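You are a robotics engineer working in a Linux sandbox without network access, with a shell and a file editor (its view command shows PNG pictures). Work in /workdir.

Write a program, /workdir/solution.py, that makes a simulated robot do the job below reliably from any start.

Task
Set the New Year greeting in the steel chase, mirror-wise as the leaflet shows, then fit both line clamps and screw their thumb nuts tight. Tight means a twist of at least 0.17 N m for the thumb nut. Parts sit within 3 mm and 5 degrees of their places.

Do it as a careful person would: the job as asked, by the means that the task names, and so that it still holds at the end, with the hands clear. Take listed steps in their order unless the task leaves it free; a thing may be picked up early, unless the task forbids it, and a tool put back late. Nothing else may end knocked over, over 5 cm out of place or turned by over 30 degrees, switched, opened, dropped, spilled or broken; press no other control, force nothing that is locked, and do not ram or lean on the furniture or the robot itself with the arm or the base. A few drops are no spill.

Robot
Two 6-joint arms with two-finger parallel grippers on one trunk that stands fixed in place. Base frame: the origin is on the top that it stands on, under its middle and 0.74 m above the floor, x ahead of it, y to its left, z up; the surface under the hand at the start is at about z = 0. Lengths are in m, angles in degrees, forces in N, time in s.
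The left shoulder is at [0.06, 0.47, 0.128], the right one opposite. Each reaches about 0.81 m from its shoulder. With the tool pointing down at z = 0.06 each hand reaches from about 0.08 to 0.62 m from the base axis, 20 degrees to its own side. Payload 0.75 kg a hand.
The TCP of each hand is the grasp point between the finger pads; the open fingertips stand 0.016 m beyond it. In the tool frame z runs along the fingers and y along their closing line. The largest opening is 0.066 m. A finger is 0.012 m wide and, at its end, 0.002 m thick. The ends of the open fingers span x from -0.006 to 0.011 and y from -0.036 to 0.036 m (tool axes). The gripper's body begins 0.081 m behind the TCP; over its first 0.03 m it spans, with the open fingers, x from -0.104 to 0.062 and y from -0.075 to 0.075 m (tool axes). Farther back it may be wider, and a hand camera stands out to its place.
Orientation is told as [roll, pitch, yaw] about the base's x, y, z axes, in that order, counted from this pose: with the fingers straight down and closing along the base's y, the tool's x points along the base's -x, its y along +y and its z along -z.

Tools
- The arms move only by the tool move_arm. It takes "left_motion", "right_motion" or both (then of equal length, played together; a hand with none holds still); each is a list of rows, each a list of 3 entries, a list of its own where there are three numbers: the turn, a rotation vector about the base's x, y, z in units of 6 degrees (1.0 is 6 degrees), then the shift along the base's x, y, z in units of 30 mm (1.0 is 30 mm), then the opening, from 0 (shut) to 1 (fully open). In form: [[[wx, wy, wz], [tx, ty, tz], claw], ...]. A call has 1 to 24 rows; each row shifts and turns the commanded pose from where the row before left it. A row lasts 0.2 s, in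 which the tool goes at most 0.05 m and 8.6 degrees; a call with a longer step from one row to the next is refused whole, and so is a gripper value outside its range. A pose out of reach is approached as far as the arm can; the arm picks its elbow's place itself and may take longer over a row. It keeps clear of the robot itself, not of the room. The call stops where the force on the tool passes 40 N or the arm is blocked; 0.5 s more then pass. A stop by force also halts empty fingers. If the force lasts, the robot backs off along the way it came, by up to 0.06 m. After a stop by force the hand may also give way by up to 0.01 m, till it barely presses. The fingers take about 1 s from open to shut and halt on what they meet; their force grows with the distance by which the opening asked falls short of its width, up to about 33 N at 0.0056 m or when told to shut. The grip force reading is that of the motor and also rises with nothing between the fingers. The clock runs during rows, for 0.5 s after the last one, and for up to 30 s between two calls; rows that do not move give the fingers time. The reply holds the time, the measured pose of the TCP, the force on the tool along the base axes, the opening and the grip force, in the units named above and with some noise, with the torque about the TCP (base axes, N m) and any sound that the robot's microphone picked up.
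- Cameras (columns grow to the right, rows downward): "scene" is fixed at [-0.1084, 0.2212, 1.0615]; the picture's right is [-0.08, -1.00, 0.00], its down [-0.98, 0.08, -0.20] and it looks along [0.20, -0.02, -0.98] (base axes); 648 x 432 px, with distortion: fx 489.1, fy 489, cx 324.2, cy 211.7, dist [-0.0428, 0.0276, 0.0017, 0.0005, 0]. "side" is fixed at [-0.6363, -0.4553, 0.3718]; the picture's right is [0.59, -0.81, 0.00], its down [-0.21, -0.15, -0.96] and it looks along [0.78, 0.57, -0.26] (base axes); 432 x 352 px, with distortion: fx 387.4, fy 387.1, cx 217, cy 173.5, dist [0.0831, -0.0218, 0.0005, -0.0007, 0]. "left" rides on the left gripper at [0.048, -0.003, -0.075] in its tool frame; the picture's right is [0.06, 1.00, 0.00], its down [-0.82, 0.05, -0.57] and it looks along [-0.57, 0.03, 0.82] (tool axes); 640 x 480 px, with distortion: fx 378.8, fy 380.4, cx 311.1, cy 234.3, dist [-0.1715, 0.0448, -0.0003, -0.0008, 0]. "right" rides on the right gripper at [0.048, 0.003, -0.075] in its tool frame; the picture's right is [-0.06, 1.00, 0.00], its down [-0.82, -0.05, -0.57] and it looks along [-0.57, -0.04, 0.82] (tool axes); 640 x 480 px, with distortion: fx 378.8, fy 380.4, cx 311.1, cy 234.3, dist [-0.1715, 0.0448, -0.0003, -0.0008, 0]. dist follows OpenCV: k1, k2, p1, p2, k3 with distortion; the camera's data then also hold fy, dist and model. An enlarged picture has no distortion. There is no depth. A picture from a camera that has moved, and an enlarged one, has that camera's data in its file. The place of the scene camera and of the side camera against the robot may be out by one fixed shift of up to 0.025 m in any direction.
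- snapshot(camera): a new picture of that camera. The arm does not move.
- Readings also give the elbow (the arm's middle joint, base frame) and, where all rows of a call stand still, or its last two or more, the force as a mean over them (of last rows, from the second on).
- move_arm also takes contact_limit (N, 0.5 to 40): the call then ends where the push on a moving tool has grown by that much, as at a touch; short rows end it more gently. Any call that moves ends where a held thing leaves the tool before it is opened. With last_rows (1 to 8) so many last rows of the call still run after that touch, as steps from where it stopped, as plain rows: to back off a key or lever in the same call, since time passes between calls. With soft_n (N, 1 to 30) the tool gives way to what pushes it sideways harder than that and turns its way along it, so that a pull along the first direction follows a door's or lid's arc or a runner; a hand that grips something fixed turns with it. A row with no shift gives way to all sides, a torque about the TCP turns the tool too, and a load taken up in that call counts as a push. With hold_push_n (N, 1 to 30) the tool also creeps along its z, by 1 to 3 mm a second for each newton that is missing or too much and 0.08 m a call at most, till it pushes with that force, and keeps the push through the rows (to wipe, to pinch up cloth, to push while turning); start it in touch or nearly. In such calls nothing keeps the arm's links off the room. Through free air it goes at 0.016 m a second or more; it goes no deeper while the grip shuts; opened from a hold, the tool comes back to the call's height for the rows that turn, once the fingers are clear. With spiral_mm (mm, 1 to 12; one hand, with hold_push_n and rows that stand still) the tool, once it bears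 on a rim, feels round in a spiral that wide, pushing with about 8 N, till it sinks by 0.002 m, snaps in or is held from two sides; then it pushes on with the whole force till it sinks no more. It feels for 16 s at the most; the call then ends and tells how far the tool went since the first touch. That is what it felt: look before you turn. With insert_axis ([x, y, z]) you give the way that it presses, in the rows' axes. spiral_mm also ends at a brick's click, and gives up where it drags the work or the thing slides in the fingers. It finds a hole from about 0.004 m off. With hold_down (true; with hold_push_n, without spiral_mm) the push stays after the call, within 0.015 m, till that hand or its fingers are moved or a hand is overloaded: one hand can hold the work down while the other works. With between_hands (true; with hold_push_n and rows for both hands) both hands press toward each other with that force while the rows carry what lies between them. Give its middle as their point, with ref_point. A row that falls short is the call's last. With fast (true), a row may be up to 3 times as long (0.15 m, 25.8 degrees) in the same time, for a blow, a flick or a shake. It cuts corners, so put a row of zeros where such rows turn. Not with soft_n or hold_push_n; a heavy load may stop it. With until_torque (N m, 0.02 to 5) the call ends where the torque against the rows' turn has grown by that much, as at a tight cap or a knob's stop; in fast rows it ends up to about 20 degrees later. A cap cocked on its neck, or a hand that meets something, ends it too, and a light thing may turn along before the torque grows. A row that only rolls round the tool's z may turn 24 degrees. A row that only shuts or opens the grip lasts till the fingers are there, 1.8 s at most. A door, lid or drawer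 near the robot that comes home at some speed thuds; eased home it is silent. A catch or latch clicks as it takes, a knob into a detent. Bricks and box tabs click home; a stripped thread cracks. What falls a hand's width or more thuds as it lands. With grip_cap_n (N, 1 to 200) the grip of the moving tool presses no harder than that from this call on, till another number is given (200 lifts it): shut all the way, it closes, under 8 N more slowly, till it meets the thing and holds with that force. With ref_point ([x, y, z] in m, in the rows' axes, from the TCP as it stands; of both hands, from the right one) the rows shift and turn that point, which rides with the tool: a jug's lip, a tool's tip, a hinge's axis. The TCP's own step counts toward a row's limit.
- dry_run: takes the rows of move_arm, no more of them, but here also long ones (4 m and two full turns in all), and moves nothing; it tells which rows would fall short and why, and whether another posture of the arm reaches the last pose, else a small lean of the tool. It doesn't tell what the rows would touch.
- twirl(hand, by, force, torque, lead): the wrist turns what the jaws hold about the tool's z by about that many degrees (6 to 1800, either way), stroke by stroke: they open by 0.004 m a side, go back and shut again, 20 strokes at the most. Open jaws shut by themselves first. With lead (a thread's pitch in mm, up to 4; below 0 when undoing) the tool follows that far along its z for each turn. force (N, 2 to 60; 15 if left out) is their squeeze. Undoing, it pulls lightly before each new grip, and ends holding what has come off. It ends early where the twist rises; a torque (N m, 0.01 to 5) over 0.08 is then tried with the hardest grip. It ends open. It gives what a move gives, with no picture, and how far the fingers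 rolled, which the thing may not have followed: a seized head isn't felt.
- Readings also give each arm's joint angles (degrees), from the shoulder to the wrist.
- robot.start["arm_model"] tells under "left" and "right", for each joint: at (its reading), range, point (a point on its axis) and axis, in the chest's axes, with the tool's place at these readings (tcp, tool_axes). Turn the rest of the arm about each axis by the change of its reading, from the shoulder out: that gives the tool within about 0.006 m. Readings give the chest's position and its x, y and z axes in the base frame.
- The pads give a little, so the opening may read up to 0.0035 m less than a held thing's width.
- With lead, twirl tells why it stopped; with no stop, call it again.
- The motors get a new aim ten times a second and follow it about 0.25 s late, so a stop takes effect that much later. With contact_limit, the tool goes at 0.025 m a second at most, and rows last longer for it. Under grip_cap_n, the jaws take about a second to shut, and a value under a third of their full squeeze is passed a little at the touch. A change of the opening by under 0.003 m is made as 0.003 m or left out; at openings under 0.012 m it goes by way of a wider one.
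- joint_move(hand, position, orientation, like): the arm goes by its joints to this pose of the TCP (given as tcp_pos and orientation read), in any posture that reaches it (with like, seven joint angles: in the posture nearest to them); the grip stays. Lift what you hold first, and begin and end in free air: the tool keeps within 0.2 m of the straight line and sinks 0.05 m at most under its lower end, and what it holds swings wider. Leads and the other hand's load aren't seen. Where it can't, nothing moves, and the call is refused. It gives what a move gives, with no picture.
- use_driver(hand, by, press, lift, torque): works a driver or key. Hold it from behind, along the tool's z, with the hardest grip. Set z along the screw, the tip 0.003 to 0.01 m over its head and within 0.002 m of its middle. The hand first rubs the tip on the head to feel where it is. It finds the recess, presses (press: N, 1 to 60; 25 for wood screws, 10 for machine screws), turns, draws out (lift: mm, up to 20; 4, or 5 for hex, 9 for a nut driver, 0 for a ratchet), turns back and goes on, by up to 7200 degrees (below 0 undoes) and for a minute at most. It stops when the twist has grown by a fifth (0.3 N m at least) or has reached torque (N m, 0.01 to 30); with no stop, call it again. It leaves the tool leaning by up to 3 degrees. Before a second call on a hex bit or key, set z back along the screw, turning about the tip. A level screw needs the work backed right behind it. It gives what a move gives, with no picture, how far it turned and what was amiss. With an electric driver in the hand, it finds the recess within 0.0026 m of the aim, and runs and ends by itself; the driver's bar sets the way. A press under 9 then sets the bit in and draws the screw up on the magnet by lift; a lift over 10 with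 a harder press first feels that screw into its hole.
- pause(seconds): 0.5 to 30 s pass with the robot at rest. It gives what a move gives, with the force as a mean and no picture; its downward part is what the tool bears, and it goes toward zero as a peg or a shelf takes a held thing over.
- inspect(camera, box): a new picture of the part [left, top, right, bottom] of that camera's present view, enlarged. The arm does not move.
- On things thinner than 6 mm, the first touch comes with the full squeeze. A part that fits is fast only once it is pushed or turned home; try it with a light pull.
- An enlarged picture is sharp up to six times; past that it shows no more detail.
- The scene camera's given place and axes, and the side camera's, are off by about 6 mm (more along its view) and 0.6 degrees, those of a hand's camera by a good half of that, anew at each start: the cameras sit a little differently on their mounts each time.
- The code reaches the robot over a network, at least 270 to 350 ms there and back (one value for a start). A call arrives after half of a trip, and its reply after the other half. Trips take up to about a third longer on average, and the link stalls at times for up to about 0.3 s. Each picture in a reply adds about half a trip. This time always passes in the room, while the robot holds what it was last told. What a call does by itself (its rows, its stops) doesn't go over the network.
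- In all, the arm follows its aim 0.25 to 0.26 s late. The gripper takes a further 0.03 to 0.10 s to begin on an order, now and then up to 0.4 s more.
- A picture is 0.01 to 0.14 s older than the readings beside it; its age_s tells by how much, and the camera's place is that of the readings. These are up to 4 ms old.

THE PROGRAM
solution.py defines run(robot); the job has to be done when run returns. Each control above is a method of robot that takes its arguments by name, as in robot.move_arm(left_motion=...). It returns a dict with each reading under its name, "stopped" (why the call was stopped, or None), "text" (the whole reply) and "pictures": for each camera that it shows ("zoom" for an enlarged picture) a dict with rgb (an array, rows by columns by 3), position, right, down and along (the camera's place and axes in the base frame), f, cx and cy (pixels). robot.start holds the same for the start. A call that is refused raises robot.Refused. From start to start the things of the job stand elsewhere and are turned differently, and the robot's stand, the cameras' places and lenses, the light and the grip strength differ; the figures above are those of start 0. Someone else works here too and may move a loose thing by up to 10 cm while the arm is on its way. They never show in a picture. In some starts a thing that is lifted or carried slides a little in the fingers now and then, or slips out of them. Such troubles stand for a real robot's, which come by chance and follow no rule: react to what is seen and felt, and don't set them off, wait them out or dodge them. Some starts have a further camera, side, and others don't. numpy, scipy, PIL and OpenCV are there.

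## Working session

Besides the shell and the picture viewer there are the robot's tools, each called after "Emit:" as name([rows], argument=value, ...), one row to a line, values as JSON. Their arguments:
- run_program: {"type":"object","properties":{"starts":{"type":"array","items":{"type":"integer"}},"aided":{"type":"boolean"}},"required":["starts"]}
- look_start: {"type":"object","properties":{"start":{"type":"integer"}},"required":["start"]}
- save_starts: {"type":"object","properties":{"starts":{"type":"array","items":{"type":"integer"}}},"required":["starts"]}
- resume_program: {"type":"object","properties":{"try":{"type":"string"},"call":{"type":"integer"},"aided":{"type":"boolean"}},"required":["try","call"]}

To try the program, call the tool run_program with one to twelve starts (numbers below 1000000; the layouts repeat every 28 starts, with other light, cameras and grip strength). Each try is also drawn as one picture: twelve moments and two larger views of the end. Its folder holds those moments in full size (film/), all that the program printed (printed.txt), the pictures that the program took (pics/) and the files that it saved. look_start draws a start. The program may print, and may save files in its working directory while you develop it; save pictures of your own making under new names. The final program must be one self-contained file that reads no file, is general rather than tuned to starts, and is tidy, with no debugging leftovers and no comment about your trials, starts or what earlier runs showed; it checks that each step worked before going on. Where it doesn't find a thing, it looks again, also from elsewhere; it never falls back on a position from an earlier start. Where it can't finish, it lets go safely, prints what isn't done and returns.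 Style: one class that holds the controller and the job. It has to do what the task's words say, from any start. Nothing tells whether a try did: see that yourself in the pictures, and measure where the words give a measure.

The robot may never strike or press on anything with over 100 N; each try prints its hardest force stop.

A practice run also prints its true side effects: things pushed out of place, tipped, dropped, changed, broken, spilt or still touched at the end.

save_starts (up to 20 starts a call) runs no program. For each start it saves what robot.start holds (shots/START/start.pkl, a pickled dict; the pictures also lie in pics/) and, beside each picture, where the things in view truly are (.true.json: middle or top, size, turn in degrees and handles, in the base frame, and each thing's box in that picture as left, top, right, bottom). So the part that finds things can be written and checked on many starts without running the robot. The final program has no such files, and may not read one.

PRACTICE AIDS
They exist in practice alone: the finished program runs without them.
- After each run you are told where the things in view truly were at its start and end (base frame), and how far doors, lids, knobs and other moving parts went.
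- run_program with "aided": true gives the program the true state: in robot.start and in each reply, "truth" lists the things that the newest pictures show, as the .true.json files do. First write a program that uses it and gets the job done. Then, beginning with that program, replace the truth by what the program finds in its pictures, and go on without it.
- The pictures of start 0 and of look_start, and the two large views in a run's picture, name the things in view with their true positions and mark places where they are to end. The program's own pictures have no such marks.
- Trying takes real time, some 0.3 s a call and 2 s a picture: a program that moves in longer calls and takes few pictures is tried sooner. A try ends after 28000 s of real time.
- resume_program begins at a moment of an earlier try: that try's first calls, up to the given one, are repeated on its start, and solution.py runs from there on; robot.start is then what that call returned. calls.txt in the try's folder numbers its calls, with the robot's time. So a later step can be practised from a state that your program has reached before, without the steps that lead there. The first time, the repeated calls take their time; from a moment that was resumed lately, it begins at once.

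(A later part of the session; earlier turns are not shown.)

```bash
cd /workdir && cat src/c_job.py
```

```text
    # ------------------------------------------------------------------ finding the things

    def view(self, arm, point, height=105.0, twist=0.0):
        """Take a picture with a point of the table well before the hand's camera."""
        heading = bearing(point[:2] - arm.shoulder[:2]) + twist
        for swing, back in ((0, 45), (0, 10), (0, 110), (70, 45), (-70, 45), (130, 45), (-130, 45)):
            goal = shift(*point[:2], height) @ turn("z", heading + swing) @ shift(-back) @ DOWN
            if self.reaches(arm, goal):
                arm.claw = arm.claw if self.held(arm) else FULL_OPENING
                self.travel(arm, goal)
                self.move(arm, goal, rest=1)
                return self.look(arm)
        raise self.Setback("a part of the table is out of sight")

    def nearest_arm(self, point):
        return min(self.arms, key=lambda arm: distances(point, arm.shoulder[:2]))

    def note_felt(self, picture):
        """Mark the points of the table where a picture shows the felt of a tray."""
        points = apply(invert(self.camera(picture)), np.c_[TABLE, np.full(len(TABLE), FELT)])
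        pixels = project(picture, points)[None]
        shown = (sample(self.unhidden(picture), pixels, 0)[0] > .99) & (points[:, 2] > 20)
        self.felt |= shown & is_felt(sample(cv2.blur(picture.image, (5, 5)), pixels)[0])

    def overviews(self):
        """Wide pictures of the table: the fixed camera's first, then the hands' from high up."""
        for arm in self.arms:
            self.park(arm)
        yield self.as_picture(self.robot.snapshot(camera="scene")["pictures"]["scene"])
        for x, y in ((200, 120), (400, 150), (50, 250)):
            for arm in self.arms:
                try:
                    yield self.view(arm, np.array([x, y * arm.side]), 240)
                except self.Setback:
                    continue

    def find_chase(self, arm=None):
        """Look for the chase all over the table, and make sure of it from close by."""
        for picture in self.overviews():
            self.note_felt(picture)
            origin = shift(250)
            scores = self.search(picture, self.unhidden(picture), invert(self.camera(picture)) @ origin, "chase",
                                 380, range(0, 360, 5), 2.5)
            for score, place in self.peaks(*scores, 2.5, 2, 60):
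                self.restart(self.chase, origin @ place, spread((25, 25, .2), (.05, .05, 6)))
                if score > .3 and self.close_in(arm or self.nearest_arm(self.where(self.chase)[:3, 3])):
                    return
        raise self.Setback("the chase is not to be found")

    def close_in(self, arm):
        """Measure the chase from three sides, and with it the errors of an arm and its camera."""
        seen = 0
        for height, twist, reach in ((130, 0, 60), (80, 35, 8), (70, -30, 8)):
            try:
                picture = self.view(arm, self.where(self.chase)[:3, 3], height, twist)
            except self.Setback:
                return False
            if not seen and not self.held(arm):
                self.track_fingers(picture)
            if not self.track(picture, self.chase, reach, range(-15, 16, 3) if reach > 10 else (-2, 0, 2)):
                break
            self.note_felt(picture)
            seen += 1
        arm.calibrated = seen > 1
        return arm.calibrated

    def sight_chase(self, picture):
        """Measure the chase, which a touch or another hand may have shifted."""
        before = self.where(self.chase)
        self.loosen(self.chase, spread((.7, .7, .02), (.005, .005, .3)))
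        if not self.track(picture, self.chase, 8, (-3, 0, 3)):
            self.loosen(self.chase, spread((30, 30, .02), (.005, .005, 10)))
            if not self.track(picture, self.chase, 130, range(-45, 46, 3), .7):
                self.rise(picture.arm)
                if not self.close_in(picture.arm):
                    self.find_chase(picture.arm)
                raise self.Setback("the chase was lost from sight")
        if np.linalg.norm(difference(self.where(self.chase), before) / spread(8, 4)) > 1:
            raise self.Setback("the chase has moved")

    def adopt(self, find, thing=None):
        """Take a find for the present pose of a thing, or for a new thing."""
        sigma = spread((4, 4, .3 if find.pose[2, 3].round() == FELT else 2), (.2, .2, 4))
        if thing is None:
            thing = self.new_thing(find.kind, find.pose, sigma)
        else:
            repeat = REPEATS.get(find.kind, 360)
            turned = wrap(bearing(self.where(thing)[:3, 0]) - bearing(find.pose[:3, 0]))
            self.restart(thing, find.pose @ turn("z", repeat * round(turned / repeat)), sigma)
        thing.merit = find.merit
        return thing

    def take_stock(self, picture, centre, reach):
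        """Note the pieces that a picture shows round a point."""
        for find in self.spot(picture, centre, reach):
            there = [thing for thing in self.things if thing is not self.chase
                     and distances(self.where(thing)[:3, 3], find.pose[:2, 3]) < 11]
            if not there:
                self.adopt(find)
            elif there[0].carrier is None and there[0].merit < find.merit:
                if there[0].kind != find.kind:
                    self.forget(there.pop(0))
                self.adopt(find, *there[:1])

    def forget(self, thing):
        self.things = [other for other in self.things if other is not thing]
        for step in self.steps:
            step.thing = None if step.thing is thing else step.thing

    def lose(self, thing):
        self.last_seen = [self.where(thing)[:2, 3]]
        self.forget(thing)

    def missing(self):
        """The kinds of piece of which fewer are known than the job needs."""
        needed, known = [step.kind for step in self.steps], [thing.kind for thing in self.things]
        return sorted({kind for kind in needed if known.count(kind) < needed.count(kind)})

    def survey(self):
        """Look over the table until no piece is missing: where one was lost, the trays, then round them."""
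        unseen = np.ones(len(TABLE), bool)
        centre = (self.last_seen + [self.tool(max(self.arms, key=lambda arm: not arm.parked))[:2, 3]])[0]
        while self.missing():
            gaps = distances(TABLE, TABLE[self.felt])
            if self.last_seen:
                gaps = np.minimum(gaps + 30, distances(TABLE, self.last_seen) - 110)
            gaps = np.minimum(gaps, distances(TABLE, self.where(self.chase)[:2, 3]) / 2 + 30)
            rings = np.where(unseen, np.ceil(np.maximum(gaps - 10, 0) / 50), np.inf)
            if rings.min() > 3:
                raise self.Setback("not to be found: " + ", ".join(self.missing()))
            first = np.argmin(rings * 2000 + distances(TABLE, centre))
            centre = TABLE[(rings == rings[first]) & (distances(TABLE, TABLE[first]) < 85)].mean(0)
            try:
                picture = self.view(self.nearest_arm(centre), centre)
            except self.Setback:
                unseen &= distances(TABLE, [centre, TABLE[first]]) > 40
                continue
            self.take_stock(picture, centre, 90)
            self.note_felt(picture)
            points = apply(invert(self.camera(picture)), np.c_[TABLE, np.full(len(TABLE), 25)])
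            clear = sample(cv2.erode(self.unhidden(picture), np.ones((61, 61)), borderValue=0),
                           project(picture, points)[None], 0)[0]
            unseen &= (clear < .99) | (distances(TABLE, centre) > 80)
            unseen[first] = False
        self.last_seen = []

    def orient_symmetric(self):
        """Take pieces that look the same both ways to stand the way round that their neighbours do."""
        others = [thing for thing in self.loose() if thing.kind in GLYPHS and thing.kind not in REPEATS]
        for thing in self.loose():
            if REPEATS.get(thing.kind) == 180:
                nearest = min(others + [self.chase],
                              key=lambda other: distances(self.where(other)[:3, 3], self.where(thing)[:2, 3]))
                if self.where(thing)[:3, 0] @ self.where(nearest)[:3, 0] < 0:
                    thing.pose.value = thing.pose.value @ turn("z", 180)

    # ------------------------------------------------------------------ picking up

    @staticmethod
    def grasp(step, heading, tilt):
        """The tool's pose in the frame of a piece, with the fingertips clear of its neighbour in the line."""
        width, _, top = SIZES[step.kind]
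        along = 6.0 if step.kind == "clamp" else -step.line.way * max(8 - width / 2, 0)
        tip = (0, 0, TIP[2]) if step.kind == "nut" else TIP
        return (shift(along, 0, top - GRIP_DEPTHS[step.kind]) @ turn("z", heading) @ turn("y", -tilt)
                @ DOWN @ shift(*np.negative(tip)))

    def crowding(self, thing, goal):
        """How far the open fingers would reach into other things when the tool is at `goal`."""
        half = thing.size[1] / 2 + 5
        fingers = apply(goal, [(x, side * (half + y), TIP[2]) for x in (-3, 4, 11) for y in (0, 4) for side in (-1, 1)])
        worst = 0.0
        for other in self.things:
            if other is not thing and self.where(other)[2, 3] + other.size[2] > fingers[:, 2].min() - 1:
                inside = other.size[:2] / 2 + 2 - np.abs(apply(invert(self.where(other)), fingers)[:, :2])
                worst = max(worst, inside.min(1).max())
        return worst

    def destination(self, arm, step, grasp):
        """A step's place in the chase; a nut goes there turned so that the arm's wrist is straight."""
        if step.kind != "nut":
            return step.place
        pose = self.where(self.chase) @ step.place
        return step.place @ turn("z", bearing(pose[:3, 3] - arm.shoulder) - bearing(-(pose @ grasp)[:3, 0]))

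    def grips(self, step, things, headings):
        """All ways to take one of these things, each with what it costs."""
        tilts = [0] if step.kind == "nut" else [0, 8, -8, 16, -16, 24, -24, 32, -32]
        for thing in things:
            for heading in range(0, 360, 30) if step.kind == "nut" else headings:
                for tilt in tilts:
                    grasp = self.grasp(step, heading, tilt)
                    goal = self.where(thing) @ grasp
                    cost = abs(tilt) / 8 + (tilt < 0) * .3 + self.crowding(thing, goal) + thing.misses
                    for arm in self.arms:
                        yield Record(arm=arm, thing=thing, grasp=grasp, goal=goal,
                                     cost=cost + self.strain(arm, goal) + .2 * arm.parked)

    def best(self, options):
        """The cheapest way to take a thing that the arm can also carry out at its target."""
        for option in options:
            option.cost += self.strain(option.arm, option.target @ option.grasp)
        for option in sorted(options, key=lambda option: option.cost)[:16]:
            if option.cost < 12 and self.reaches(option.arm, option.goal, option.target @ option.grasp):
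                return option
        return None

    def fetch(self, step):
        """Pick up a piece for a step; one that no grip takes to its place is first stood elsewhere."""
        self.survey()
        things = [step.thing] if step.thing else [thing for thing in self.loose() if thing.kind == step.kind]
        options = list(self.grips(step, things, (0, 180)))
        for option in options:
            option.target = self.where(self.chase) @ self.destination(option.arm, step, option.grasp)
        option = self.best(options)
        if option:
            self.pick(option.arm, option.thing, option.grasp)
            step.thing = option.thing
            return option.arm
        heading, taken = bearing(self.where(self.chase)[:3, 0]), [self.where(thing)[:2, 3] for thing in self.loose()]
        free = [place for place in self.vacated if distances(place, taken) > 35]
        free.sort(key=lambda place: distances(place, (self.where(self.chase) @ step.place)[:2, 3]))
        option = self.best([Record(**vars(option), target=shift(*place) @ turn("z", heading))
                            for option in self.grips(step, things, (0, 90, 180, 270)) for place in free[:2]])
        if option:
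            self.pick(option.arm, option.thing, option.grasp)
            self.set_down(option.arm, option.target)
        raise self.Setback(f"no grip takes the {step.kind} straight to its place")

    def confirm(self, arm, thing):
        """Make sure from close by that a thing is what and where it is thought to be."""
        picture, before = self.look(arm), self.where(thing)
        finds = [find for find in self.spot(picture, before[:3, 3], 16) if find.kind == thing.kind]
        if finds:
            self.adopt(min(finds, key=lambda find: distances(find.pose[:3, 3], before[:2, 3])), thing)
        if not finds or not self.track(picture, thing):
            self.lose(thing)
            self.take_stock(picture, before[:3, 3], 110)
            raise self.Setback(f"the {thing.kind} is not where it was")
        if np.linalg.norm(difference(self.where(thing), before) / spread(15, 15)) > 1:
            raise self.Setback(f"the {thing.kind} has been moved")

    def arrive(self, arm, goal, slack, retreat):
        """Bring the open hand down to `goal`, going up again by `retreat` while it is off by over `slack`."""
        for _ in range(3):
            self.descend(arm, goal, [0])
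            if (np.abs((invert(goal) @ self.tool(arm))[:3, 3]) < slack).all():
                return
            self.move(arm, shift(z=retreat + 12) @ goal, shift(z=retreat) @ goal)
        raise self.Setback("the fingers do not get into place")

    def pick(self, arm, thing, grasp):
        width = np.abs(grasp[:2, 1]) @ thing.size[:2] if thing.kind != "nut" else thing.size[0]
        clear = GRIP_DEPTHS[thing.kind] + 5
        arm.claw = width + 11
        self.travel(arm, self.where(thing) @ grasp)
        self.descend(arm, self.where(thing) @ grasp, [30])
        self.confirm(arm, thing)
        self.descend(arm, self.where(thing) @ grasp, [clear])
        if not self.track(self.look(arm), thing):
            raise self.Setback(f"the {thing.kind} has been moved")
        thing.misses += 1
        self.arrive(arm, self.where(thing) @ grasp, (2.5, 3, 2.5), clear)
        self.track(self.look(arm), thing)
        self.grip(arm, 0)
        if abs(arm.opening - width) > 3:
            raise self.Setback(f"the fingers did not take the {thing.kind} squarely")
        thing.misses, thing.origin = 0, self.where(thing)
        if thing.origin[2, 3].round() == FELT:
            self.vacated.append(thing.origin[:3, 3])
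        # The pads centre the piece between them and square it up.
        pose = invert(grasp)
        pose[:3, 3] = (invert(self.tool(arm)) @ thing.origin)[:3, 3] * (1, 0, 1) + pose[:3, 3] * (0, 1, 0)
        self.restart(thing, pose, spread((1, .3, .8), (.6, 1.5, .5)), arm)

    def release(self, arm, pose, carrier=None):
        """Let go of what the hand holds, which then rests at `pose`."""
        thing = self.held(arm)
        self.restart(thing, pose, spread((1.5, .7, .4), (.5, .5, 1)), carrier)
        self.grip(arm, arm.opening + 12)

    def set_down(self, arm, pose):
        goal = pose @ invert(self.held(arm).pose.value)
        self.travel(arm, goal)
        self.descend(arm, goal, [25, 8])
        self.move(arm, shift(z=-1) @ goal, pace=3)
        self.release(arm, pose)
        self.rise(arm)

    # ------------------------------------------------------------------ putting in place

    def holding(self, arm, place):
        """The tool's pose that brings what it holds to a place in the chase."""
        return self.where(self.chase) @ place @ invert(self.held(arm).pose.value)

    def sight_held(self, arm):
        """Measure the chase and the piece in the fingers, which may have slid."""
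        picture, thing = self.look(arm), self.held(arm)
        self.loosen(thing, spread((.2, .05, .2), (.1, .4, .1)))
        expected = self.expect(arm, thing)[0]
        scores = self.search(picture, self.unhidden(picture, thing), expected, thing.kind, 10, (-4, 0, 4), .7)
        (score, place), middle = self.peaks(*scores, .7, 1)[0], len(scores[0]) // 2
        if score < scores[0][middle - 1:middle + 2, middle - 1:middle + 2].max() + .08:
            seen = self.track(picture, thing)
        else:
            self.loosen(thing, spread((3, .2, 3), (.5, 6, .5)))
            seen = self.track(picture, thing, 10, (-4, 0, 4))
        self.sight_chase(picture)
        return seen

    def sink(self, arm, place, limit, tries):
        """Lower the held piece to `place`, feeling about until its foot is below `limit`."""
        thing = self.held(arm)
        self.move(arm, self.holding(arm, place), pace=3)
        side = np.sign(place[1, 3] - self.in_chase(thing)[1, 3]) or 1
        for x, y, twist in tries:
            if self.in_chase(thing)[2, 3] < limit:
                break
            self.move(arm, self.holding(arm, shift(x, side * y) @ place @ turn("z", twist)), pace=1.2)
        if self.in_chase(thing)[2, 3] >= limit:
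            raise self.Setback(f"the {thing.kind} does not go in")

    def approach(self, arm, place, clear):
        """Carry the held piece to `clear` millimetres above a place in the chase."""
        self.travel(arm, self.holding(arm, place))
        for height in (clear + 18, clear + 6):
            self.descend(arm, self.holding(arm, place), [height])
            self.sight_held(arm)
        self.descend(arm, self.holding(arm, place), [clear])

    def line_end(self, step):
        """How far the part of a line that is set before a step reaches, counted toward its closed end."""
        if not step.before:
            return SLOT_END
        return step.line.way * self.in_chase(step.before.thing)[0, 3] - step.before.thing.size[0] / 2

    def set_type(self, arm, step):
        """Lower a type into the slot behind its neighbour and slide it up to its place."""
        thing, way = step.thing, step.line.way
        short = max(way * step.place[0, 3] + thing.size[0] / 2 - self.line_end(step), 0) + 5
        entry = shift(-way * short) @ step.place
        self.approach(arm, entry, CHASE_TOP - SLOT_FLOOR + 4)
        self.sink(arm, shift(z=-1) @ entry, SLOT_FLOOR + 3.5, ACROSS)
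        push = 0.0
        for _ in range(5):
            self.move(arm, self.holding(arm, shift(way * push, 0, -.5) @ step.place), pace=2.5)
            short = way * (step.place - self.in_chase(thing))[0, 3]
            if short < .5 or push >= 7:
                break
            push = min(push + short, 7)
        self.release(arm, shift(self.in_chase(thing)[0, 3], step.line.y, SLOT_FLOOR), self.chase)

    def fit_clamp(self, arm, step):
        """Thread a clamp over its stud and lower it into the slot behind the line."""
        over = STUD_TOP - SLOT_FLOOR
        self.approach(arm, step.place, over + 4)
        self.sink(arm, shift(z=over - 8) @ step.place, STUD_TOP - 3.5, AROUND)
        self.sight_held(arm)
        self.sink(arm, step.place, SLOT_FLOOR + 4, ACROSS)
        self.release(arm, step.place, self.chase)

    def start_nut(self, arm, step):
        """Put a nut on its stud and give it its first turn."""
        place = self.destination(arm, step, invert(step.thing.pose.value))
        self.approach(arm, place, STUD_TOP - NUT_START + 4)
        self.sink(arm, shift(z=-2.5) @ place, NUT_START + 1.2, AROUND)
        self.sight_held(arm)
        if np.linalg.norm((self.in_chase(step.thing) - place)[:3, 3]) > 2:
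            raise self.Setback("the nut does not sit on its stud")
        self.restart(step.thing, shift(z=-.4) @ place, spread((.3, .3, 1), (1, 1, .1)), self.chase)
        self.roll(arm, STROKE / 2)
        self.grip(arm, arm.opening + 12)

    def check(self, arm, step):
        """See that a piece that has just been let go sits in its place, with room left for the clamp."""
        self.move(arm, shift(z=32) @ arm.goal)
        picture = self.look(arm)
        self.sight_chase(picture)
        if not self.track(picture, step.thing, 4, (-3, 0, 3)):
            self.confirm(arm, step.thing)
        if step.before and step.kind != "clamp":
            self.loosen(step.before.thing, spread((1.5, .2, .05), .1))
            self.track(picture, step.before.thing, 4)
        error = np.abs(pose_step(invert(step.place) @ self.in_chase(step.thing)))
        last = step.kind == "clamp" or any(other.kind == "clamp" and other.before is step for other in self.steps)
        if step.thing.carrier is not self.chase or (error > spread((2.5 if not last else 1.5, 1.5, 2), 4)).any():
            if last or (error[1:] > spread((2.5, 1.5, 2), 4)[1:]).any() or error[0] > 8:
                raise self.Setback(f"the {step.kind} does not sit in its place")

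    # ------------------------------------------------------------------ screwing

    def roll(self, arm, degrees):
        """Turn a gripped nut down along its thread; tells whether it met resistance."""
        poses = [arm.aim @ turn("z", degrees * part) @ shift(z=PITCH * degrees * part / 360)
                 for part in np.linspace(0, 1, int(degrees / 14) + 2)[1:]]
        stopped = self.play(arm, poses, until_torque=.13)["stopped"]
        arm.goal = self.tool(arm)
        return bool(stopped)

    def take_nut(self, arm, step, heading, inset):
        """Grip a nut on its stud, `inset` farther onto the pads than the tool's axis, clear of the clamp."""
        nut = step.thing

        def goal():
            foot = self.where(nut)[:3, 3]
            tips = max(foot[2] + 2, NUT_SEAT + 3)
            return (shift(*foot[:2], tips + TIP[2]) @ turn("z", bearing(foot - arm.shoulder) + heading)
                    @ DOWN @ shift(-inset))

        arm.claw = nut.size[0] + 11
        if np.linalg.norm((self.tool(arm) - goal())[:2, 3]) > 10:
            self.travel(arm, goal())
        self.move(arm, shift(z=goal()[2, 3] + 24 - arm.goal[2, 3]) @ arm.goal)
        self.jump(arm, shift(z=24) @ goal())
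        self.descend(arm, goal(), [10])
        picture = self.look(arm)
        self.sight_chase(picture)
        self.loosen(nut, spread((.05, .05, .7), .05))
        if not self.track(picture, nut, 4):
            self.confirm(arm, nut)
            raise self.Setback("the nut is not on its stud")
        self.arrive(arm, goal(), (1.5, 2.5, 1.6), 10)
        self.grip(arm, 0)
        if abs(arm.opening - nut.size[0]) > 3:
            raise self.Setback("the fingers did not take the nut squarely")

    def wring(self, arm, inset):
        """Turn on in small steps till the nut is well over tight or the pads slip; gives the greatest twist."""
        twists = []
        for _ in range(24):
            aim = arm.aim @ shift(inset) @ turn("z", 4) @ shift(-inset)
            reply = self.play(arm, [aim] * 4)
            twists.append(-np.dot(reply[arm.name + "_ft_torque"], arm.reading[:3, 2]))
            if twists[-1] > NUT_TORQUE + .15 or max(twists[:-10], default=0) > NUT_TORQUE:
                break
        arm.goal = self.tool(arm)
        return max(twists)

    def screw_nut(self, step):
        """Run a nut down stroke by stroke, then tighten it; the last twist is always a forward one."""
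        nut, seated = step.thing, False
        arm = min(self.arms, key=lambda arm: self.strain(arm, self.where(nut) @ turn(
            "z", bearing(self.where(nut)[:3, 3] - arm.shoulder) - bearing(self.where(nut)[:3, 0])) @ DOWN) + arm.parked)
        for _ in range(16):
            self.take_nut(arm, step, 50 if seated else STROKE / 2, 3.0 if seated else .5)
            low = self.in_chase(nut)[2, 3] < NUT_SEAT + 1.5
            if seated:
                tight, seated = low and self.wring(arm, 3.0) > NUT_TORQUE + .07, False
            else:
                tight, seated = False, self.roll(arm, STROKE) and low
                nut.pose.value = shift(z=0 if seated else -PITCH * STROKE / 360) @ nut.pose.value
            self.grip(arm, nut.size[0] + 11)
            if tight:
                return
        raise self.Setback("the nut does not come tight")

    # ------------------------------------------------------------------ the job

    def carry_out(self, step):
        if not (step.kind == "nut" and step.thing and step.thing.carrier is self.chase):
            arm = next((arm for arm in self.arms if self.held(arm)), None) or self.fetch(step)
            step.thing.misses += 1
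            if step.thing.misses > 3:
                self.set_down(arm, step.thing.origin)
                raise self.Setback(f"the {step.kind} needs a new grip")
            {"clamp": self.fit_clamp, "nut": self.start_nut}.get(step.kind, self.set_type)(arm, step)
        if step.kind == "nut":
            self.screw_nut(step)
        else:
            self.check(arm, step)

    def recover(self):
        """Get both hands into free air, with nothing in them but a piece that is being carried."""
        for arm in self.arms:
            thing = self.held(arm)
            if thing and arm.opening < 6:
                self.lose(thing)
            elif not thing and not arm.claw:
                self.grip(arm, arm.opening + 11)
            self.rise(arm)

    def persist(self, action, *arguments):
        """Do something, starting it anew after each setback, up to a limit."""
        setback = None
        for _ in range(10):
            try:
                if setback:
                    self.recover()
                return action(*arguments)
            except (self.Setback, self.robot.Refused) as reason:
                if setback and str(reason) == str(setback) and "to be found" in str(reason):
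                    break
                setback = reason
        raise self.Setback(str(setback))

    def prepare(self):
        self.find_chase()
        for arm in self.arms:
            if not arm.calibrated and not self.close_in(arm):
                raise self.Setback(f"the {arm.name} hand's camera does not see the chase")
        self.survey()
        self.orient_symmetric()

    def withdraw(self):
        """Put down whatever is still held and take both hands away."""
        for arm in self.arms:
            if self.held(arm):
                self.set_down(arm, self.held(arm).origin)
        for arm in sorted(self.arms, key=lambda arm: arm.parked):
            self.park(arm)

    def run(self):
        try:
            self.persist(self.prepare)
            for step in self.steps[self.done:]:
                self.persist(self.carry_out, step)
                self.done += 1
            print("The greeting is set, both clamps are fitted and both nuts are tight.")
        except self.Setback as reason:
            print(f"Stopped, because {reason}. Not done:",
                  ", ".join(f"{step.kind} of line {step.number}" for step in self.steps[self.done:]))
            self.persist(self.recover)
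        self.persist(self.withdraw)
```

```bash
cd /workdir && cat src/d_run.py dev/tail2.py dev/build.sh dev/notes.sh dev/lib.py dev/mont.py
```

```text
def run(robot):
    Typesetter(robot).run()
# ======================= dev only
import pickle, json, time, traceback, glob, os
np.set_printoptions(precision=1, suppress=True, linewidth=200)
RESUME=None
NOTES=[];SPY=None;FITS=[];SETBACKS=[];SAVES={};DEPTHS=[0]
def note(*a):
    NOTES.append(f'[{SPY.n} {SPY.t:.0f}s] '+' '.join(str(x) for x in a))
def six(T):
    v=pose_step(T); v[3:]/=DEGREE; return v
class Spy:
    def __init__(s, robot):
        s.r=robot; s.start=robot.start; s.Refused=robot.Refused; s.log={}; s.t=0; s.n=RESUME[1] if RESUME else 0; s.last=s.start; s.truth=s.start.get('truth'); s.pics=[]; s.truths={}
    def __getattr__(s, name):
        def call(**kw):
            s.n+=1
            try: r=getattr(s.r,name)(**kw)
            except s.Refused as e:
                s.log[s.n]=(name,kw,e.args); note('REFUSED',name,e); raise
            s.t=r.get('time_s',s.t)
            if 'left_opening' in r: s.last=r
            if name=='snapshot': s.pics.append(s.n); s.truth=r.get('truth'); s.truths[s.n]=s.truth
            s.log[s.n]=(name,kw,{k:v for k,v in r.items() if k not in('pictures','truth','text')})
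            if r.get('stopped'): note('STOP',r['stopped'][:90])
            odd=[l[:200] for l in r.get('text','').split('\n') if not l.startswith(('left_','right_','chest','time_s','taken','stopped','every row')) and 'joints allow' not in l and l]
            if odd: note('TEXT',odd)
            return r
        return call
NAMES={'blank':'space','h':'H','a':'A','p':'P','y':'Y','star':'star','two':'2','nought':'0','seven':'7','line':'clamp','steel':'chase'}
def truth_list(T):
    out=[]
    for t in T or []:
        w=t['name'].split();k=NAMES.get(w[0]) or NAMES.get(w[1],t['name'])
        out.append((k,shift(*np.array(t['centre'])*1e3)@turn('z',t['yaw']),t.get('tilt',0)))
    return out
class Dev(Typesetter):
    class Setback(Exception):
        def __init__(s,*a):
            super().__init__(*a); note('SETBACK',*a); SETBACKS.append(f'{SPY.n}:{str(a[0])[:50]}')
    def fit(self, picture, mask, shape, seen, expected, covariance, spans):
        f=super().fit(picture, mask, shape, seen, expected, covariance, spans)
        kind=[k for k,v in self.shapes.items() if v is shape]
        self.lastfit=f;self.lastlike=1
        if spans[0]!=4: FITS.append(dict(call=getattr(picture,'call',0),kind=kind[0] if kind else 'fingers',start=seen,expected=expected,cov=covariance,seen=f.seen,share=f.share,shown=f.shown,surprise=f.surprise,spans=spans,op=picture.arm.opening if picture.arm else 0,mask=cv2.imencode('.png',(mask*255).astype(np.uint8))[1]))
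        return f
    def likeness(self,*a):
        self.lastlike=super().likeness(*a); return self.lastlike
    def look(self, arm):
        p=super().look(arm); p.call=SPY.n; FITS.append(dict(call=p.call,kind='camera',arm=arm.name,tool=self.tool(arm),seat=arm.seat.value,op=arm.opening,chase=self.where(self.chase))); return p
    def track(self, picture, thing, *a, **k):
        g=super().track(picture, thing, *a, **k); f=self.lastfit
        note('   track',thing.kind,'held' if thing.carrier is picture.arm else '','OK' if g else 'FAIL',f'sh {f.share:.2f} vis {f.shown:.2f} like {self.lastlike:.2f} surp {f.surprise:.1f}',f.step/spread(1,1))
        return g
    def track_fingers(self,p):
        g=super().track_fingers(p); note('   fingers',g,p.arm.seat.value[:3,3]); return g
    def spot(self,p,c,r):
        f=super().spot(p,c,r); note('   spot',np.array(c[:2]),r,' '.join(f'{x.kind}:{x.merit:.2f}@{x.pose[0,3]:.0f},{x.pose[1,3]:.0f},{x.pose[2,3]:.0f}/{bearing(x.pose[:3,0]):.0f}' for x in f)); return f
    def best(self,options):
        o=super().best(options)
        if o: note(' plan',o.arm.name,o.thing.kind,f'cost {o.cost:.1f} head {bearing(-o.grasp[:3,0]):.0f} tilt {np.degrees(np.arcsin(o.grasp[2,0])):.0f}',o.goal[:2,3])
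        return o
    def state(self,tag,arm):
        th=self.held(arm);r=SPY.last;C=self.where(self.chase)
        note('  '+tag,six(self.in_chase(th)) if th else '','err',C[:3,:3].T@(self.tool(arm)-arm.goal)[:3,3],'F',C[:3,:3].T@r[arm.name+'_ft_force'],'op',round(arm.opening,1))
    def pick(self,arm,thing,grasp):
        super().pick(arm,thing,grasp); note('  picked',(thing.pose.value-invert(grasp))[:3,3],'op',round(arm.opening,1),'N',SPY.last[arm.name+'_grip_force'])
    def arrive(self,arm,goal,*a):
        n=SPY.n
        try: super().arrive(arm,goal,*a)
        finally: note('  arrive',(invert(goal)@self.tool(arm))[:3,3],'calls',SPY.n-n)
    def approach(self,arm,*a):
        super().approach(arm,*a); self.state('above',arm)
    def sink(self,arm,*a):
        n=SPY.n
        try: super().sink(arm,*a)
        finally: self.state(f'sunk/{SPY.n-n}',arm)
    def release(self,arm,*a):
        self.state('release',arm); super().release(arm,*a)
    def check(self,arm,step):
        try: super().check(arm,step)
        finally:
            if step.thing: note('  PLACED',step.kind,six(invert(step.place)@self.in_chase(step.thing)),'chase',six(self.where(self.chase))[[0,1,5]])
    def roll(self,arm,deg):
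        r=super().roll(arm,deg); note('  roll',r,'j',np.degrees(arm.joints[5]).round(),'T',round(-np.dot(SPY.last[arm.name+'_ft_torque'],arm.reading[:3,2]),2),'op',round(arm.opening,1)); return r
    def take_nut(self,arm,step,*a):
        super().take_nut(arm,step,*a); note('  NUT',self.in_chase(step.thing)[:3,3].round(1),'chase',six(self.where(self.chase))[[0,1,5]])
    def wring(self,arm,*a):
        n=SPY.n;r=super().wring(arm,*a)
        note('  WRING',round(r,2),' '.join(f"{-np.dot(SPY.log[k][2][arm.name+'_ft_torque'],arm.reading[:3,2]):.2f}/{SPY.log[k][2][arm.name+'_opening']*1e3:.1f}" for k in range(n+1,SPY.n+1))); return r
    def save(self):
        SAVES[SPY.n]=pickle.dumps({k:v for k,v in vars(self).items() if k not in('robot','shapes','lastfit')})
    def carry_out(self,step):
        self.save(); note('STEP',self.done,step.kind); super().carry_out(step)
    def screw_nut(self,step):
        self.save(); super().screw_nut(step)
def run(robot):
    global SPY
    SPY=Spy(robot); job=None; t0=time.process_time()
    try:
        if RESUME:
            job=Dev.__new__(Dev); vars(job).update(pickle.loads(pickle.load(open(f'/workdir/runs/{RESUME[0]}/log.pkl','rb'))['saves'][RESUME[1]]))
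            job.robot=SPY; job.shapes={k:shape_of(k) for k in SIZES}; job.prepare=lambda:None
        else: job=Dev(SPY)
        job.run()
        SPY.snapshot(camera='scene')
    except Exception:
        note(traceback.format_exc()); print(traceback.format_exc()[-500:])
    T=truth_list(SPY.truth);C=[p for k,p,_ in T if k=='chase']
    if C and job:
        C=C[0].copy();C[2,3]=0;worst=[]
        for s in job.steps[:-2]:
            E=[(np.linalg.norm((d:=invert(s.place@shift(z=SIZES[s.kind][2]/2))@invert(C)@p)[:3,3]),abs(wrap(bearing(d[:3,0]))),t) for k,p,t in T if k==s.kind]
            e=min(E) if E else (99,0,0); worst.append(e)
        note('TRUTH',' '.join(f'{s.kind}:{e[0]:.1f}/{e[1]:.0f}/{e[2]}' for s,e in zip(job.steps,worst)))
        print('worst',np.max(worst,0))
    open('notes.txt','w').write('\n'.join(NOTES)+'\n'); pickle.dump(dict(log=SPY.log,fits=FITS,pics=SPY.pics,saves=SAVES,truths=SPY.truths),open('log.pkl','wb'))
    print('cpu',round(time.process_time()-t0),'setbacks',SETBACKS[:12])
#!/bin/bash
# build.sh [RUN CALL] : dev build;  build.sh final : clean build
cd /workdir
if [ "$1" = final ]; then cat src/a_head.py src/b_core.py src/c_job.py src/d_run.py > solution.py
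else cat src/a_head.py src/b_core.py src/c_job.py dev/tail2.py > solution.py
  [ -n "$1" ] && sed -i "s/^RESUME=None/RESUME=('$1',$2)/" solution.py; fi
python -m py_compile solution.py
#!/bin/bash
# notes without the long reply texts
grep -v -E '^(left|right)_|^chest|joints allow' runs/$1/notes.txt | cut -c1-${2:-210}
import sys,pickle,json,glob,os,numpy as np,cv2
exec(open('/workdir/src/a_head.py').read()+open('/workdir/src/b_core.py').read()+open('/workdir/src/c_job.py').read())
np.set_printoptions(precision=2,suppress=True,linewidth=220)
sys.path.insert(0,'/workdir/dev')
from mont import mont
def load_pic(f):
    d=json.load(open(f[:-4]+'.json')); d['rgb']=cv2.imread(f)[...,::-1].copy(); return d
class Run:
    def __init__(s,name):
        s.d='/workdir/runs/'+name; s.L=pickle.load(open(s.d+'/log.pkl','rb')); s.log=s.L['log']; s.fits=s.L['fits']
        if 'pics' in s.L:
            mine=sorted(glob.glob(s.d+'/pics/*.png'),key=lambda f:int(os.path.basename(f).split('_')[0]));s.files=dict(zip(s.L['pics'],mine[len(mine)-len(s.L['pics']):]));return
        mine=sorted(glob.glob(s.d+'/pics/*.png'),key=lambda f:int(os.path.basename(f).split('_')[0]))
        files=(s.L.get('files') or []);n=sum(l[0]=='snapshot' for l in s.log)-len(files);files=files+mine[len(mine)-n:]
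        s.files=dict(zip([i+1 for i,l in enumerate(s.log) if l[0] in('snapshot','inspect')],files))
    def pic(s,call): return Typesetter.as_picture(load_pic(s.files[call]))
    def fit(s,call,kind): return [f for f in s.fits if f['call']==call and f['kind']==kind][-1]
def flat(pic,plane,half,cell):
    im,_=Typesetter.overhead(pic,pic.clear,plane,int(half/cell),cell); return np.clip(im,0,255).astype(np.uint8)[...,::-1].copy()
def six(T):
    v=pose_step(T); v[3:]/=DEGREE; return v
import cv2,numpy as np,sys
def mont(files,cols=2,w=640,out='tmp/m.png'):
    ims=[]
    for f in files:
        im=cv2.imread(f) if isinstance(f,str) else f
        h=int(w*0.75)
        s=min(w/im.shape[1],h/im.shape[0])
        im=cv2.resize(im,None,fx=s,fy=s,interpolation=cv2.INTER_AREA if s<1 else cv2.INTER_CUBIC)
        c=np.zeros((h,w,3),np.uint8);c[:im.shape[0],:im.shape[1]]=im[:h,:w]
        if isinstance(f,str): cv2.putText(c,f.split('/')[-1][:-4],(3,h-6),0,0.5,(0,0,255),1)
        ims.append(c)
    while len(ims)%cols: ims.append(np.zeros_like(ims[0]))
    cv2.imwrite(out,np.vstack([np.hstack(ims[i:i+cols]) for i in range(0,len(ims),cols)]))
if __name__=='__main__':
    mont(sys.argv[3:],int(sys.argv[1]),int(sys.argv[2]))
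```

```bash
cd /workdir && dev/build.sh && wc -l solution.py && ls runs | tail -5
```

```text
1415 solution.py
016_start20
017_start10
017_start20
017_start25
017_start26
```

Emit:
run_program(starts=[1,4], aided=true)

```text
start 1: the program ran to its end; ended at 1792 s after 1231 calls; force stops 0; side effects: none; picture: runs/018_start1/film.png
truly, at the start (base frame, m): steel type chase middle [0.221, -0.006, 0.015], turned -119.0 degrees; blank spacer middle [0.211, -0.186, 0.017], turned -86.0 degrees; letter h type middle [0.177, 0.324, 0.019], turned -66.0 degrees; letter a type middle [0.107, 0.235, 0.019], turned -66.0 degrees; letter p type middle [0.161, -0.19, 0.019], turned -86.0 degrees; letter p type middle [0.04, 0.262, 0.019], turned -66.0 degrees; letter y type middle [0.174, 0.208, 0.019], turned -66.0 degrees; blank spacer middle [0.083, 0.167, 0.017], turned -66.0 degrees; line clamp middle [0.207, 0.256, 0.013], turned -66.0 degrees; star type middle [0.165, -0.242, 0.019], turned -86.0 degrees; figure two type middle [0.215, -0.238, 0.019], turned -86.0 degrees; figure nought type middle [0.119, -0.297, 0.019], turned -86.0 degrees; figure two type middle [0.061, 0.215, 0.019], turned -66.0 degrees; figure seven type middle [0.111, -0.193, 0.019], turned -86.0 degrees; star type middle [0.085, 0.283, 0.019], turned -66.0 degrees; line clamp middle [0.263, -0.21, 0.013], turned -86.0 degrees
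truly, at the end (base frame, m): steel type chase middle [0.216, -0.019, 0.015], turned -121.0 degrees; blank spacer middle [0.21, -0.069, 0.018], turned 59.0 degrees; letter h type middle [0.218, -0.057, 0.02], turned -122.0 degrees; letter a type middle [0.228, -0.037, 0.02], turned -31.0 degrees; letter p type middle [0.246, -0.01, 0.015], turned -45.0 degrees; letter p type middle [0.041, 0.261, 0.019], turned -66.0 degrees; letter y type middle [0.174, 0.208, 0.019], turned -66.0 degrees; blank spacer middle [0.083, 0.167, 0.017], turned -66.0 degrees; line clamp middle [0.207, 0.256, 0.013], turned -66.0 degrees; star type middle [0.165, -0.242, 0.019], turned -86.0 degrees; figure two type middle [0.209, -0.282, 0.019], turned -79.0 degrees; figure nought type middle [0.119, -0.297, 0.019], turned -86.0 degrees; figure two type middle [0.061, 0.215, 0.019], turned -66.0 degrees; figure seven type middle [0.111, -0.193, 0.019], turned -86.0 degrees; star type middle [0.085, 0.283, 0.019], turned -66.0 degrees; line clamp middle [0.263, -0.21, 0.013], turned -86.0 degrees
Stopped, because the left arm fell short. Not done: P of line 1, P of line 1, Y of line 1, space of line 1, star of line 2, 7 of line 2, 2 of line 2, 0 of line 2, 2 of line 2, star of line 2, clamp of line 1, clamp of line 2, nut of line 1, nut of line 2
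worst [293.6 180.   90. ]
cpu 548 setbacks ['250:a part of the table is out of sight', '257:a part of the table is out of sight', '298:the space is not where it was', '398:the P is not where it was', '426:the P is not where it was', '455:the P is not where it was', '464:the P is not where it was', '492:the chase has moved', '498:the right arm fell short', '502:the P is not where it was', '803:a part of the table is out of sight', '809:a part of the table is out of sight']

start 4: the program ran to its end; ended at 192 s after 155 calls; force stops 0; side effects: none; picture: runs/018_start4/film.png
truly, at the start (base frame, m): steel type chase middle [0.237, 0.043, 0.015], turned -56.0 degrees; blank spacer middle [0.253, -0.158, 0.017], turned -65.0 degrees; letter h type middle [0.297, 0.351, 0.019], turned -78.0 degrees; letter a type middle [0.21, 0.279, 0.019], turned -78.0 degrees; letter p type middle [0.208, -0.179, 0.019], turned -65.0 degrees; letter p type middle [0.151, 0.319, 0.019], turned -78.0 degrees; letter y type middle [0.27, 0.239, 0.019], turned -78.0 degrees; blank spacer middle [0.173, 0.217, 0.017], turned -78.0 degrees; line clamp middle [0.313, 0.278, 0.013], turned -78.0 degrees; star type middle [0.23, -0.226, 0.019], turned -65.0 degrees; figure two type middle [0.275, -0.205, 0.019], turned -65.0 degrees; figure nought type middle [0.207, -0.294, 0.019], turned -65.0 degrees; figure two type middle [0.162, 0.268, 0.019], turned -78.0 degrees; figure seven type middle [0.163, -0.2, 0.019], turned -65.0 degrees; star type middle [0.199, 0.33, 0.019], turned -78.0 degrees; line clamp middle [0.31, -0.161, 0.013], turned -65.0 degrees
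truly, at the end (base frame, m): steel type chase middle [0.237, 0.043, 0.015], turned -56.0 degrees; blank spacer middle [0.253, -0.158, 0.017], turned -65.0 degrees; letter h type middle [0.297, 0.351, 0.019], turned -78.0 degrees; letter a type middle [0.21, 0.279, 0.019], turned -78.0 degrees; letter p type middle [0.208, -0.179, 0.019], turned -65.0 degrees; letter p type middle [0.151, 0.319, 0.019], turned -78.0 degrees; letter y type middle [0.27, 0.239, 0.019], turned -78.0 degrees; blank spacer middle [0.173, 0.217, 0.017], turned -78.0 degrees; line clamp middle [0.313, 0.278, 0.013], turned -78.0 degrees; star type middle [0.23, -0.226, 0.019], turned -65.0 degrees; figure two type middle [0.275, -0.205, 0.019], turned -65.0 degrees; figure nought type middle [0.207, -0.294, 0.019], turned -65.0 degrees; figure two type middle [0.162, 0.268, 0.019], turned -78.0 degrees; figure seven type middle [0.163, -0.2, 0.019], turned -65.0 degrees; star type middle [0.199, 0.33, 0.019], turned -78.0 degrees; line clamp middle [0.31, -0.161, 0.013], turned -65.0 degrees
Stopped, because the space has been moved. Not done: space of line 1, H of line 1, A of line 1, P of line 1, P of line 1, Y of line 1, space of line 1, star of line 2, 7 of line 2, 2 of line 2, 0 of line 2, 2 of line 2, star of line 2, clamp of line 1, clamp of line 2, nut of line 1, nut of line 2
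worst [324. 158.   0.]
cpu 40 setbacks ['88:the space has been moved', '95:the space has been moved', '102:the space has been moved', '109:the space has been moved', '116:the space has been moved', '123:the space has been moved', '130:the space has been moved', '137:the space has been moved', '144:the space has been moved', '151:the space has been moved', '151:the space has been moved']
```

```bash
cd /workdir && dev/notes.sh 018_start4 | head -70
```

```text
[7 9s]    fingers True [ 44.2  -4.3 -72.6]
[7 9s]    track chase  OK sh 0.99 vis 0.83 like 1.00 surp 1.6 [-11.8   9.5  -0.6   3.6  -0.4  -1.9]
[11 14s]    track chase  OK sh 0.96 vis 0.86 like 1.00 surp 1.3 [-0.6  0.6 -0.3 -0.2 -0.1  0. ]
[16 19s]    track chase  OK sh 0.97 vis 0.71 like 1.00 surp 2.1 [ 1.4  0.3  0.2 -0.2  0.2 -0.1]
[22 29s]    fingers True [ 53.5   2.  -80.1]
[22 29s]    track chase  OK sh 0.99 vis 0.80 like 1.00 surp 2.8 [ 0.2 10.6 -1.3  1.2 -1.9  2.2]
[26 33s]    track chase  OK sh 0.99 vis 0.89 like 1.00 surp 1.2 [ 0.8  0.1  0.   0.1 -0.1 -0.1]
[31 39s]    track chase  OK sh 0.97 vis 0.64 like 1.00 surp 1.1 [-0.1  0.1 -0.2  0.  -0.2  0. ]
[36 44s]    spot [ 270.3 -176.6] 90 clamp:0.92@311,-162,7/-65 2:0.82@276,-205,7/-65 star:0.70@231,-226,7/-65 space:0.47@254,-159,7/115
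[40 50s]    spot [ 304. -232.] 90 nut:0.97@344,-231,7/0 clamp:0.92@311,-162,7/-65 R:0.85@253,-274,7/-66 2:0.76@276,-205,7/-66 star:0.69@230,-226,7/7
[44 56s]    spot [ 345. -270.] 90 nut:0.97@344,-231,7/-0
[48 61s]    spot [ 222.9 -290. ] 90 0:0.85@207,-294,7/115 R:0.77@252,-273,7/-65 2:0.72@276,-205,7/-68 star:0.61@230,-226,7/-65
[52 67s]    spot [ 180.  -231.1] 90 V:0.79@185,-247,7/-65 P:0.71@209,-179,7/-65 7:0.67@163,-200,7/-66 star:0.66@231,-226,7/-65 space:0.41@254,-159,7/114
[56 73s]    spot [ 140. -200.] 90 P:0.75@209,-179,7/-65 7:0.71@164,-201,7/-66
[60 79s]    spot [ 230. -150.] 90 P:0.84@209,-179,7/-65 7:0.78@164,-200,7/-66 star:0.68@231,-226,7/7 space:0.53@254,-159,7/115
[64 85s]    spot [ 260. -320.] 90 nut:0.96@344,-230,7/0 R:0.75@252,-273,7/-65
[70 95s]    spot [252.6 234.8] 90 A:0.84@211,279,7/-77 Y:0.78@271,239,7/-78 6:0.77@222,228,7/-73
[74 101s]    spot [184.4 215.6] 90 2:0.84@163,268,7/-79 A:0.81@211,278,7/-78 6:0.77@222,228,7/-79 space:0.50@174,218,7/102
[78 107s]    spot [168.9 311.1] 90 P:0.86@150,318,7/-78 2:0.74@161,267,7/-77 A:0.72@210,278,7/-76 star:0.70@199,328,7/-78 6:0.46@221,228,7/-72
[82 114s]    spot [269.3 329.3] 90 nut:0.95@248,340,7/0 H:0.78@297,351,7/102 clamp:0.78@312,278,7/-78 star:0.72@199,329,7/-78
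[82 114s] STEP 0 space
[83 114s]  plan left space cost 0.0 head -0 tilt 0 [173.8 217.4]
[86 120s]    spot [173.7 217.8] 16 space:0.49@175,218,7/102
[86 120s]    track space  OK sh 1.00 vis 1.00 like 1.00 surp 0.6 [ 0.7  0.1 -1.9  0.   0.1  0. ]
[88 122s]    track space  FAIL sh 0.96 vis 1.00 like 0.00 surp 1.4 [ 1.5  0.1 -2.6  0.   0.1 -0.1]
[88 122s] SETBACK the space has been moved
[89 124s] STEP 0 space
[90 124s]  plan left space cost 0.0 head -0 tilt 0 [174.8 217.1]
[93 127s]    spot [174.7 217.5] 16 space:0.49@175,217,7/102
[93 127s]    track space  OK sh 0.98 vis 1.00 like 1.00 surp 0.6 [ 0.8  0.1 -2.   0.   0.1  0. ]
[95 130s]    track space  FAIL sh 0.94 vis 1.00 like 0.00 surp 1.0 [ 1.2  0.2 -2.4 -0.   0.1  0. ]
[95 130s] SETBACK the space has been moved
[96 131s] STEP 0 space
[97 131s]  plan left space cost 0.0 head -0 tilt 0 [174.9 216.9]
[100 134s]    spot [174.8 217.3] 16 space:0.52@175,217,7/102
[100 134s]    track space  OK sh 1.00 vis 1.00 like 1.00 surp 0.7 [ 0.8  0.1 -2.1  0.   0.1 -0. ]
[102 136s]    track space  FAIL sh 0.94 vis 1.00 like 0.00 surp 1.1 [ 1.3  0.2 -2.7  0.   0.1 -0.1]
[102 136s] SETBACK the space has been moved
[103 138s] STEP 0 space
[104 138s]  plan left space cost 0.0 head -0 tilt 0 [174.8 217. ]
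[107 141s]    spot [174.7 217.4] 16 space:0.50@175,217,7/102
[107 141s]    track space  OK sh 1.00 vis 1.00 like 1.00 surp 0.6 [ 0.8  0.1 -2.   0.   0.1 -0. ]
[109 144s]    track space  FAIL sh 0.94 vis 1.00 like 0.00 surp 0.9 [ 1.   0.2 -2.3 -0.   0.   0.1]
[109 144s] SETBACK the space has been moved
[110 145s] STEP 0 space
[111 145s]  plan left space cost 0.0 head -0 tilt 0 [174.8 217. ]
[114 148s]    spot [174.7 217.4] 16 space:0.50@175,217,7/102
[114 148s]    track space  OK sh 1.00 vis 1.00 like 1.00 surp 0.5 [ 0.6  0.1 -1.4  0.   0.1 -0. ]
[116 150s]    track space  FAIL sh 0.91 vis 1.00 like 0.00 surp 1.0 [ 1.2  0.2 -2.3 -0.   0.  -0. ]
[116 150s] SETBACK the space has been moved
[117 152s] STEP 0 space
[118 152s]  plan left space cost 0.0 head -0 tilt 0 [175.  216.4]
[121 155s]    spot [174.9 216.8] 16 space:0.50@175,217,7/102
[121 155s]    track space  OK sh 0.98 vis 1.00 like 1.00 surp 0.5 [ 0.6  0.1 -1.5  0.   0.1 -0. ]
[123 158s]    track space  FAIL sh 0.89 vis 1.00 like 0.00 surp 1.0 [ 0.9 -0.  -2.1  0.   0.  -0. ]
[123 158s] SETBACK the space has been moved
[124 159s] STEP 0 space
[125 159s]  plan left space cost 0.0 head -0 tilt 0 [175.2 216.5]
[128 162s]    spot [175.1 216.9] 16 space:0.50@175,217,7/102
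[128 162s]    track space  OK sh 0.98 vis 1.00 like 1.00 surp 0.6 [ 0.7  0.1 -1.8  0.   0.1 -0. ]
[130 164s]    track space  FAIL sh 0.94 vis 1.00 like 0.00 surp 1.3 [ 0.9  0.2 -2.5 -0.   0.  -0.1]
[130 164s] SETBACK the space has been moved
[131 166s] STEP 0 space
[132 166s]  plan left space cost 0.0 head -0 tilt 0 [175.1 216.6]
[135 169s]    spot [175. 217.] 16 space:0.50@175,217,7/102
[135 169s]    track space  OK sh 1.00 vis 1.00 like 1.00 surp 0.6 [ 0.7  0.1 -1.8  0.   0.1 -0. ]
[137 171s]    track space  FAIL sh 0.81 vis 1.00 like 0.00 surp 1.6 [ 1.2  0.5 -2.9 -0.   0.   0.1]
[137 171s] SETBACK the space has been moved
[138 173s] STEP 0 space
[139 173s]  plan left space cost 0.0 head -0 tilt 0 [174.9 216.5]
```

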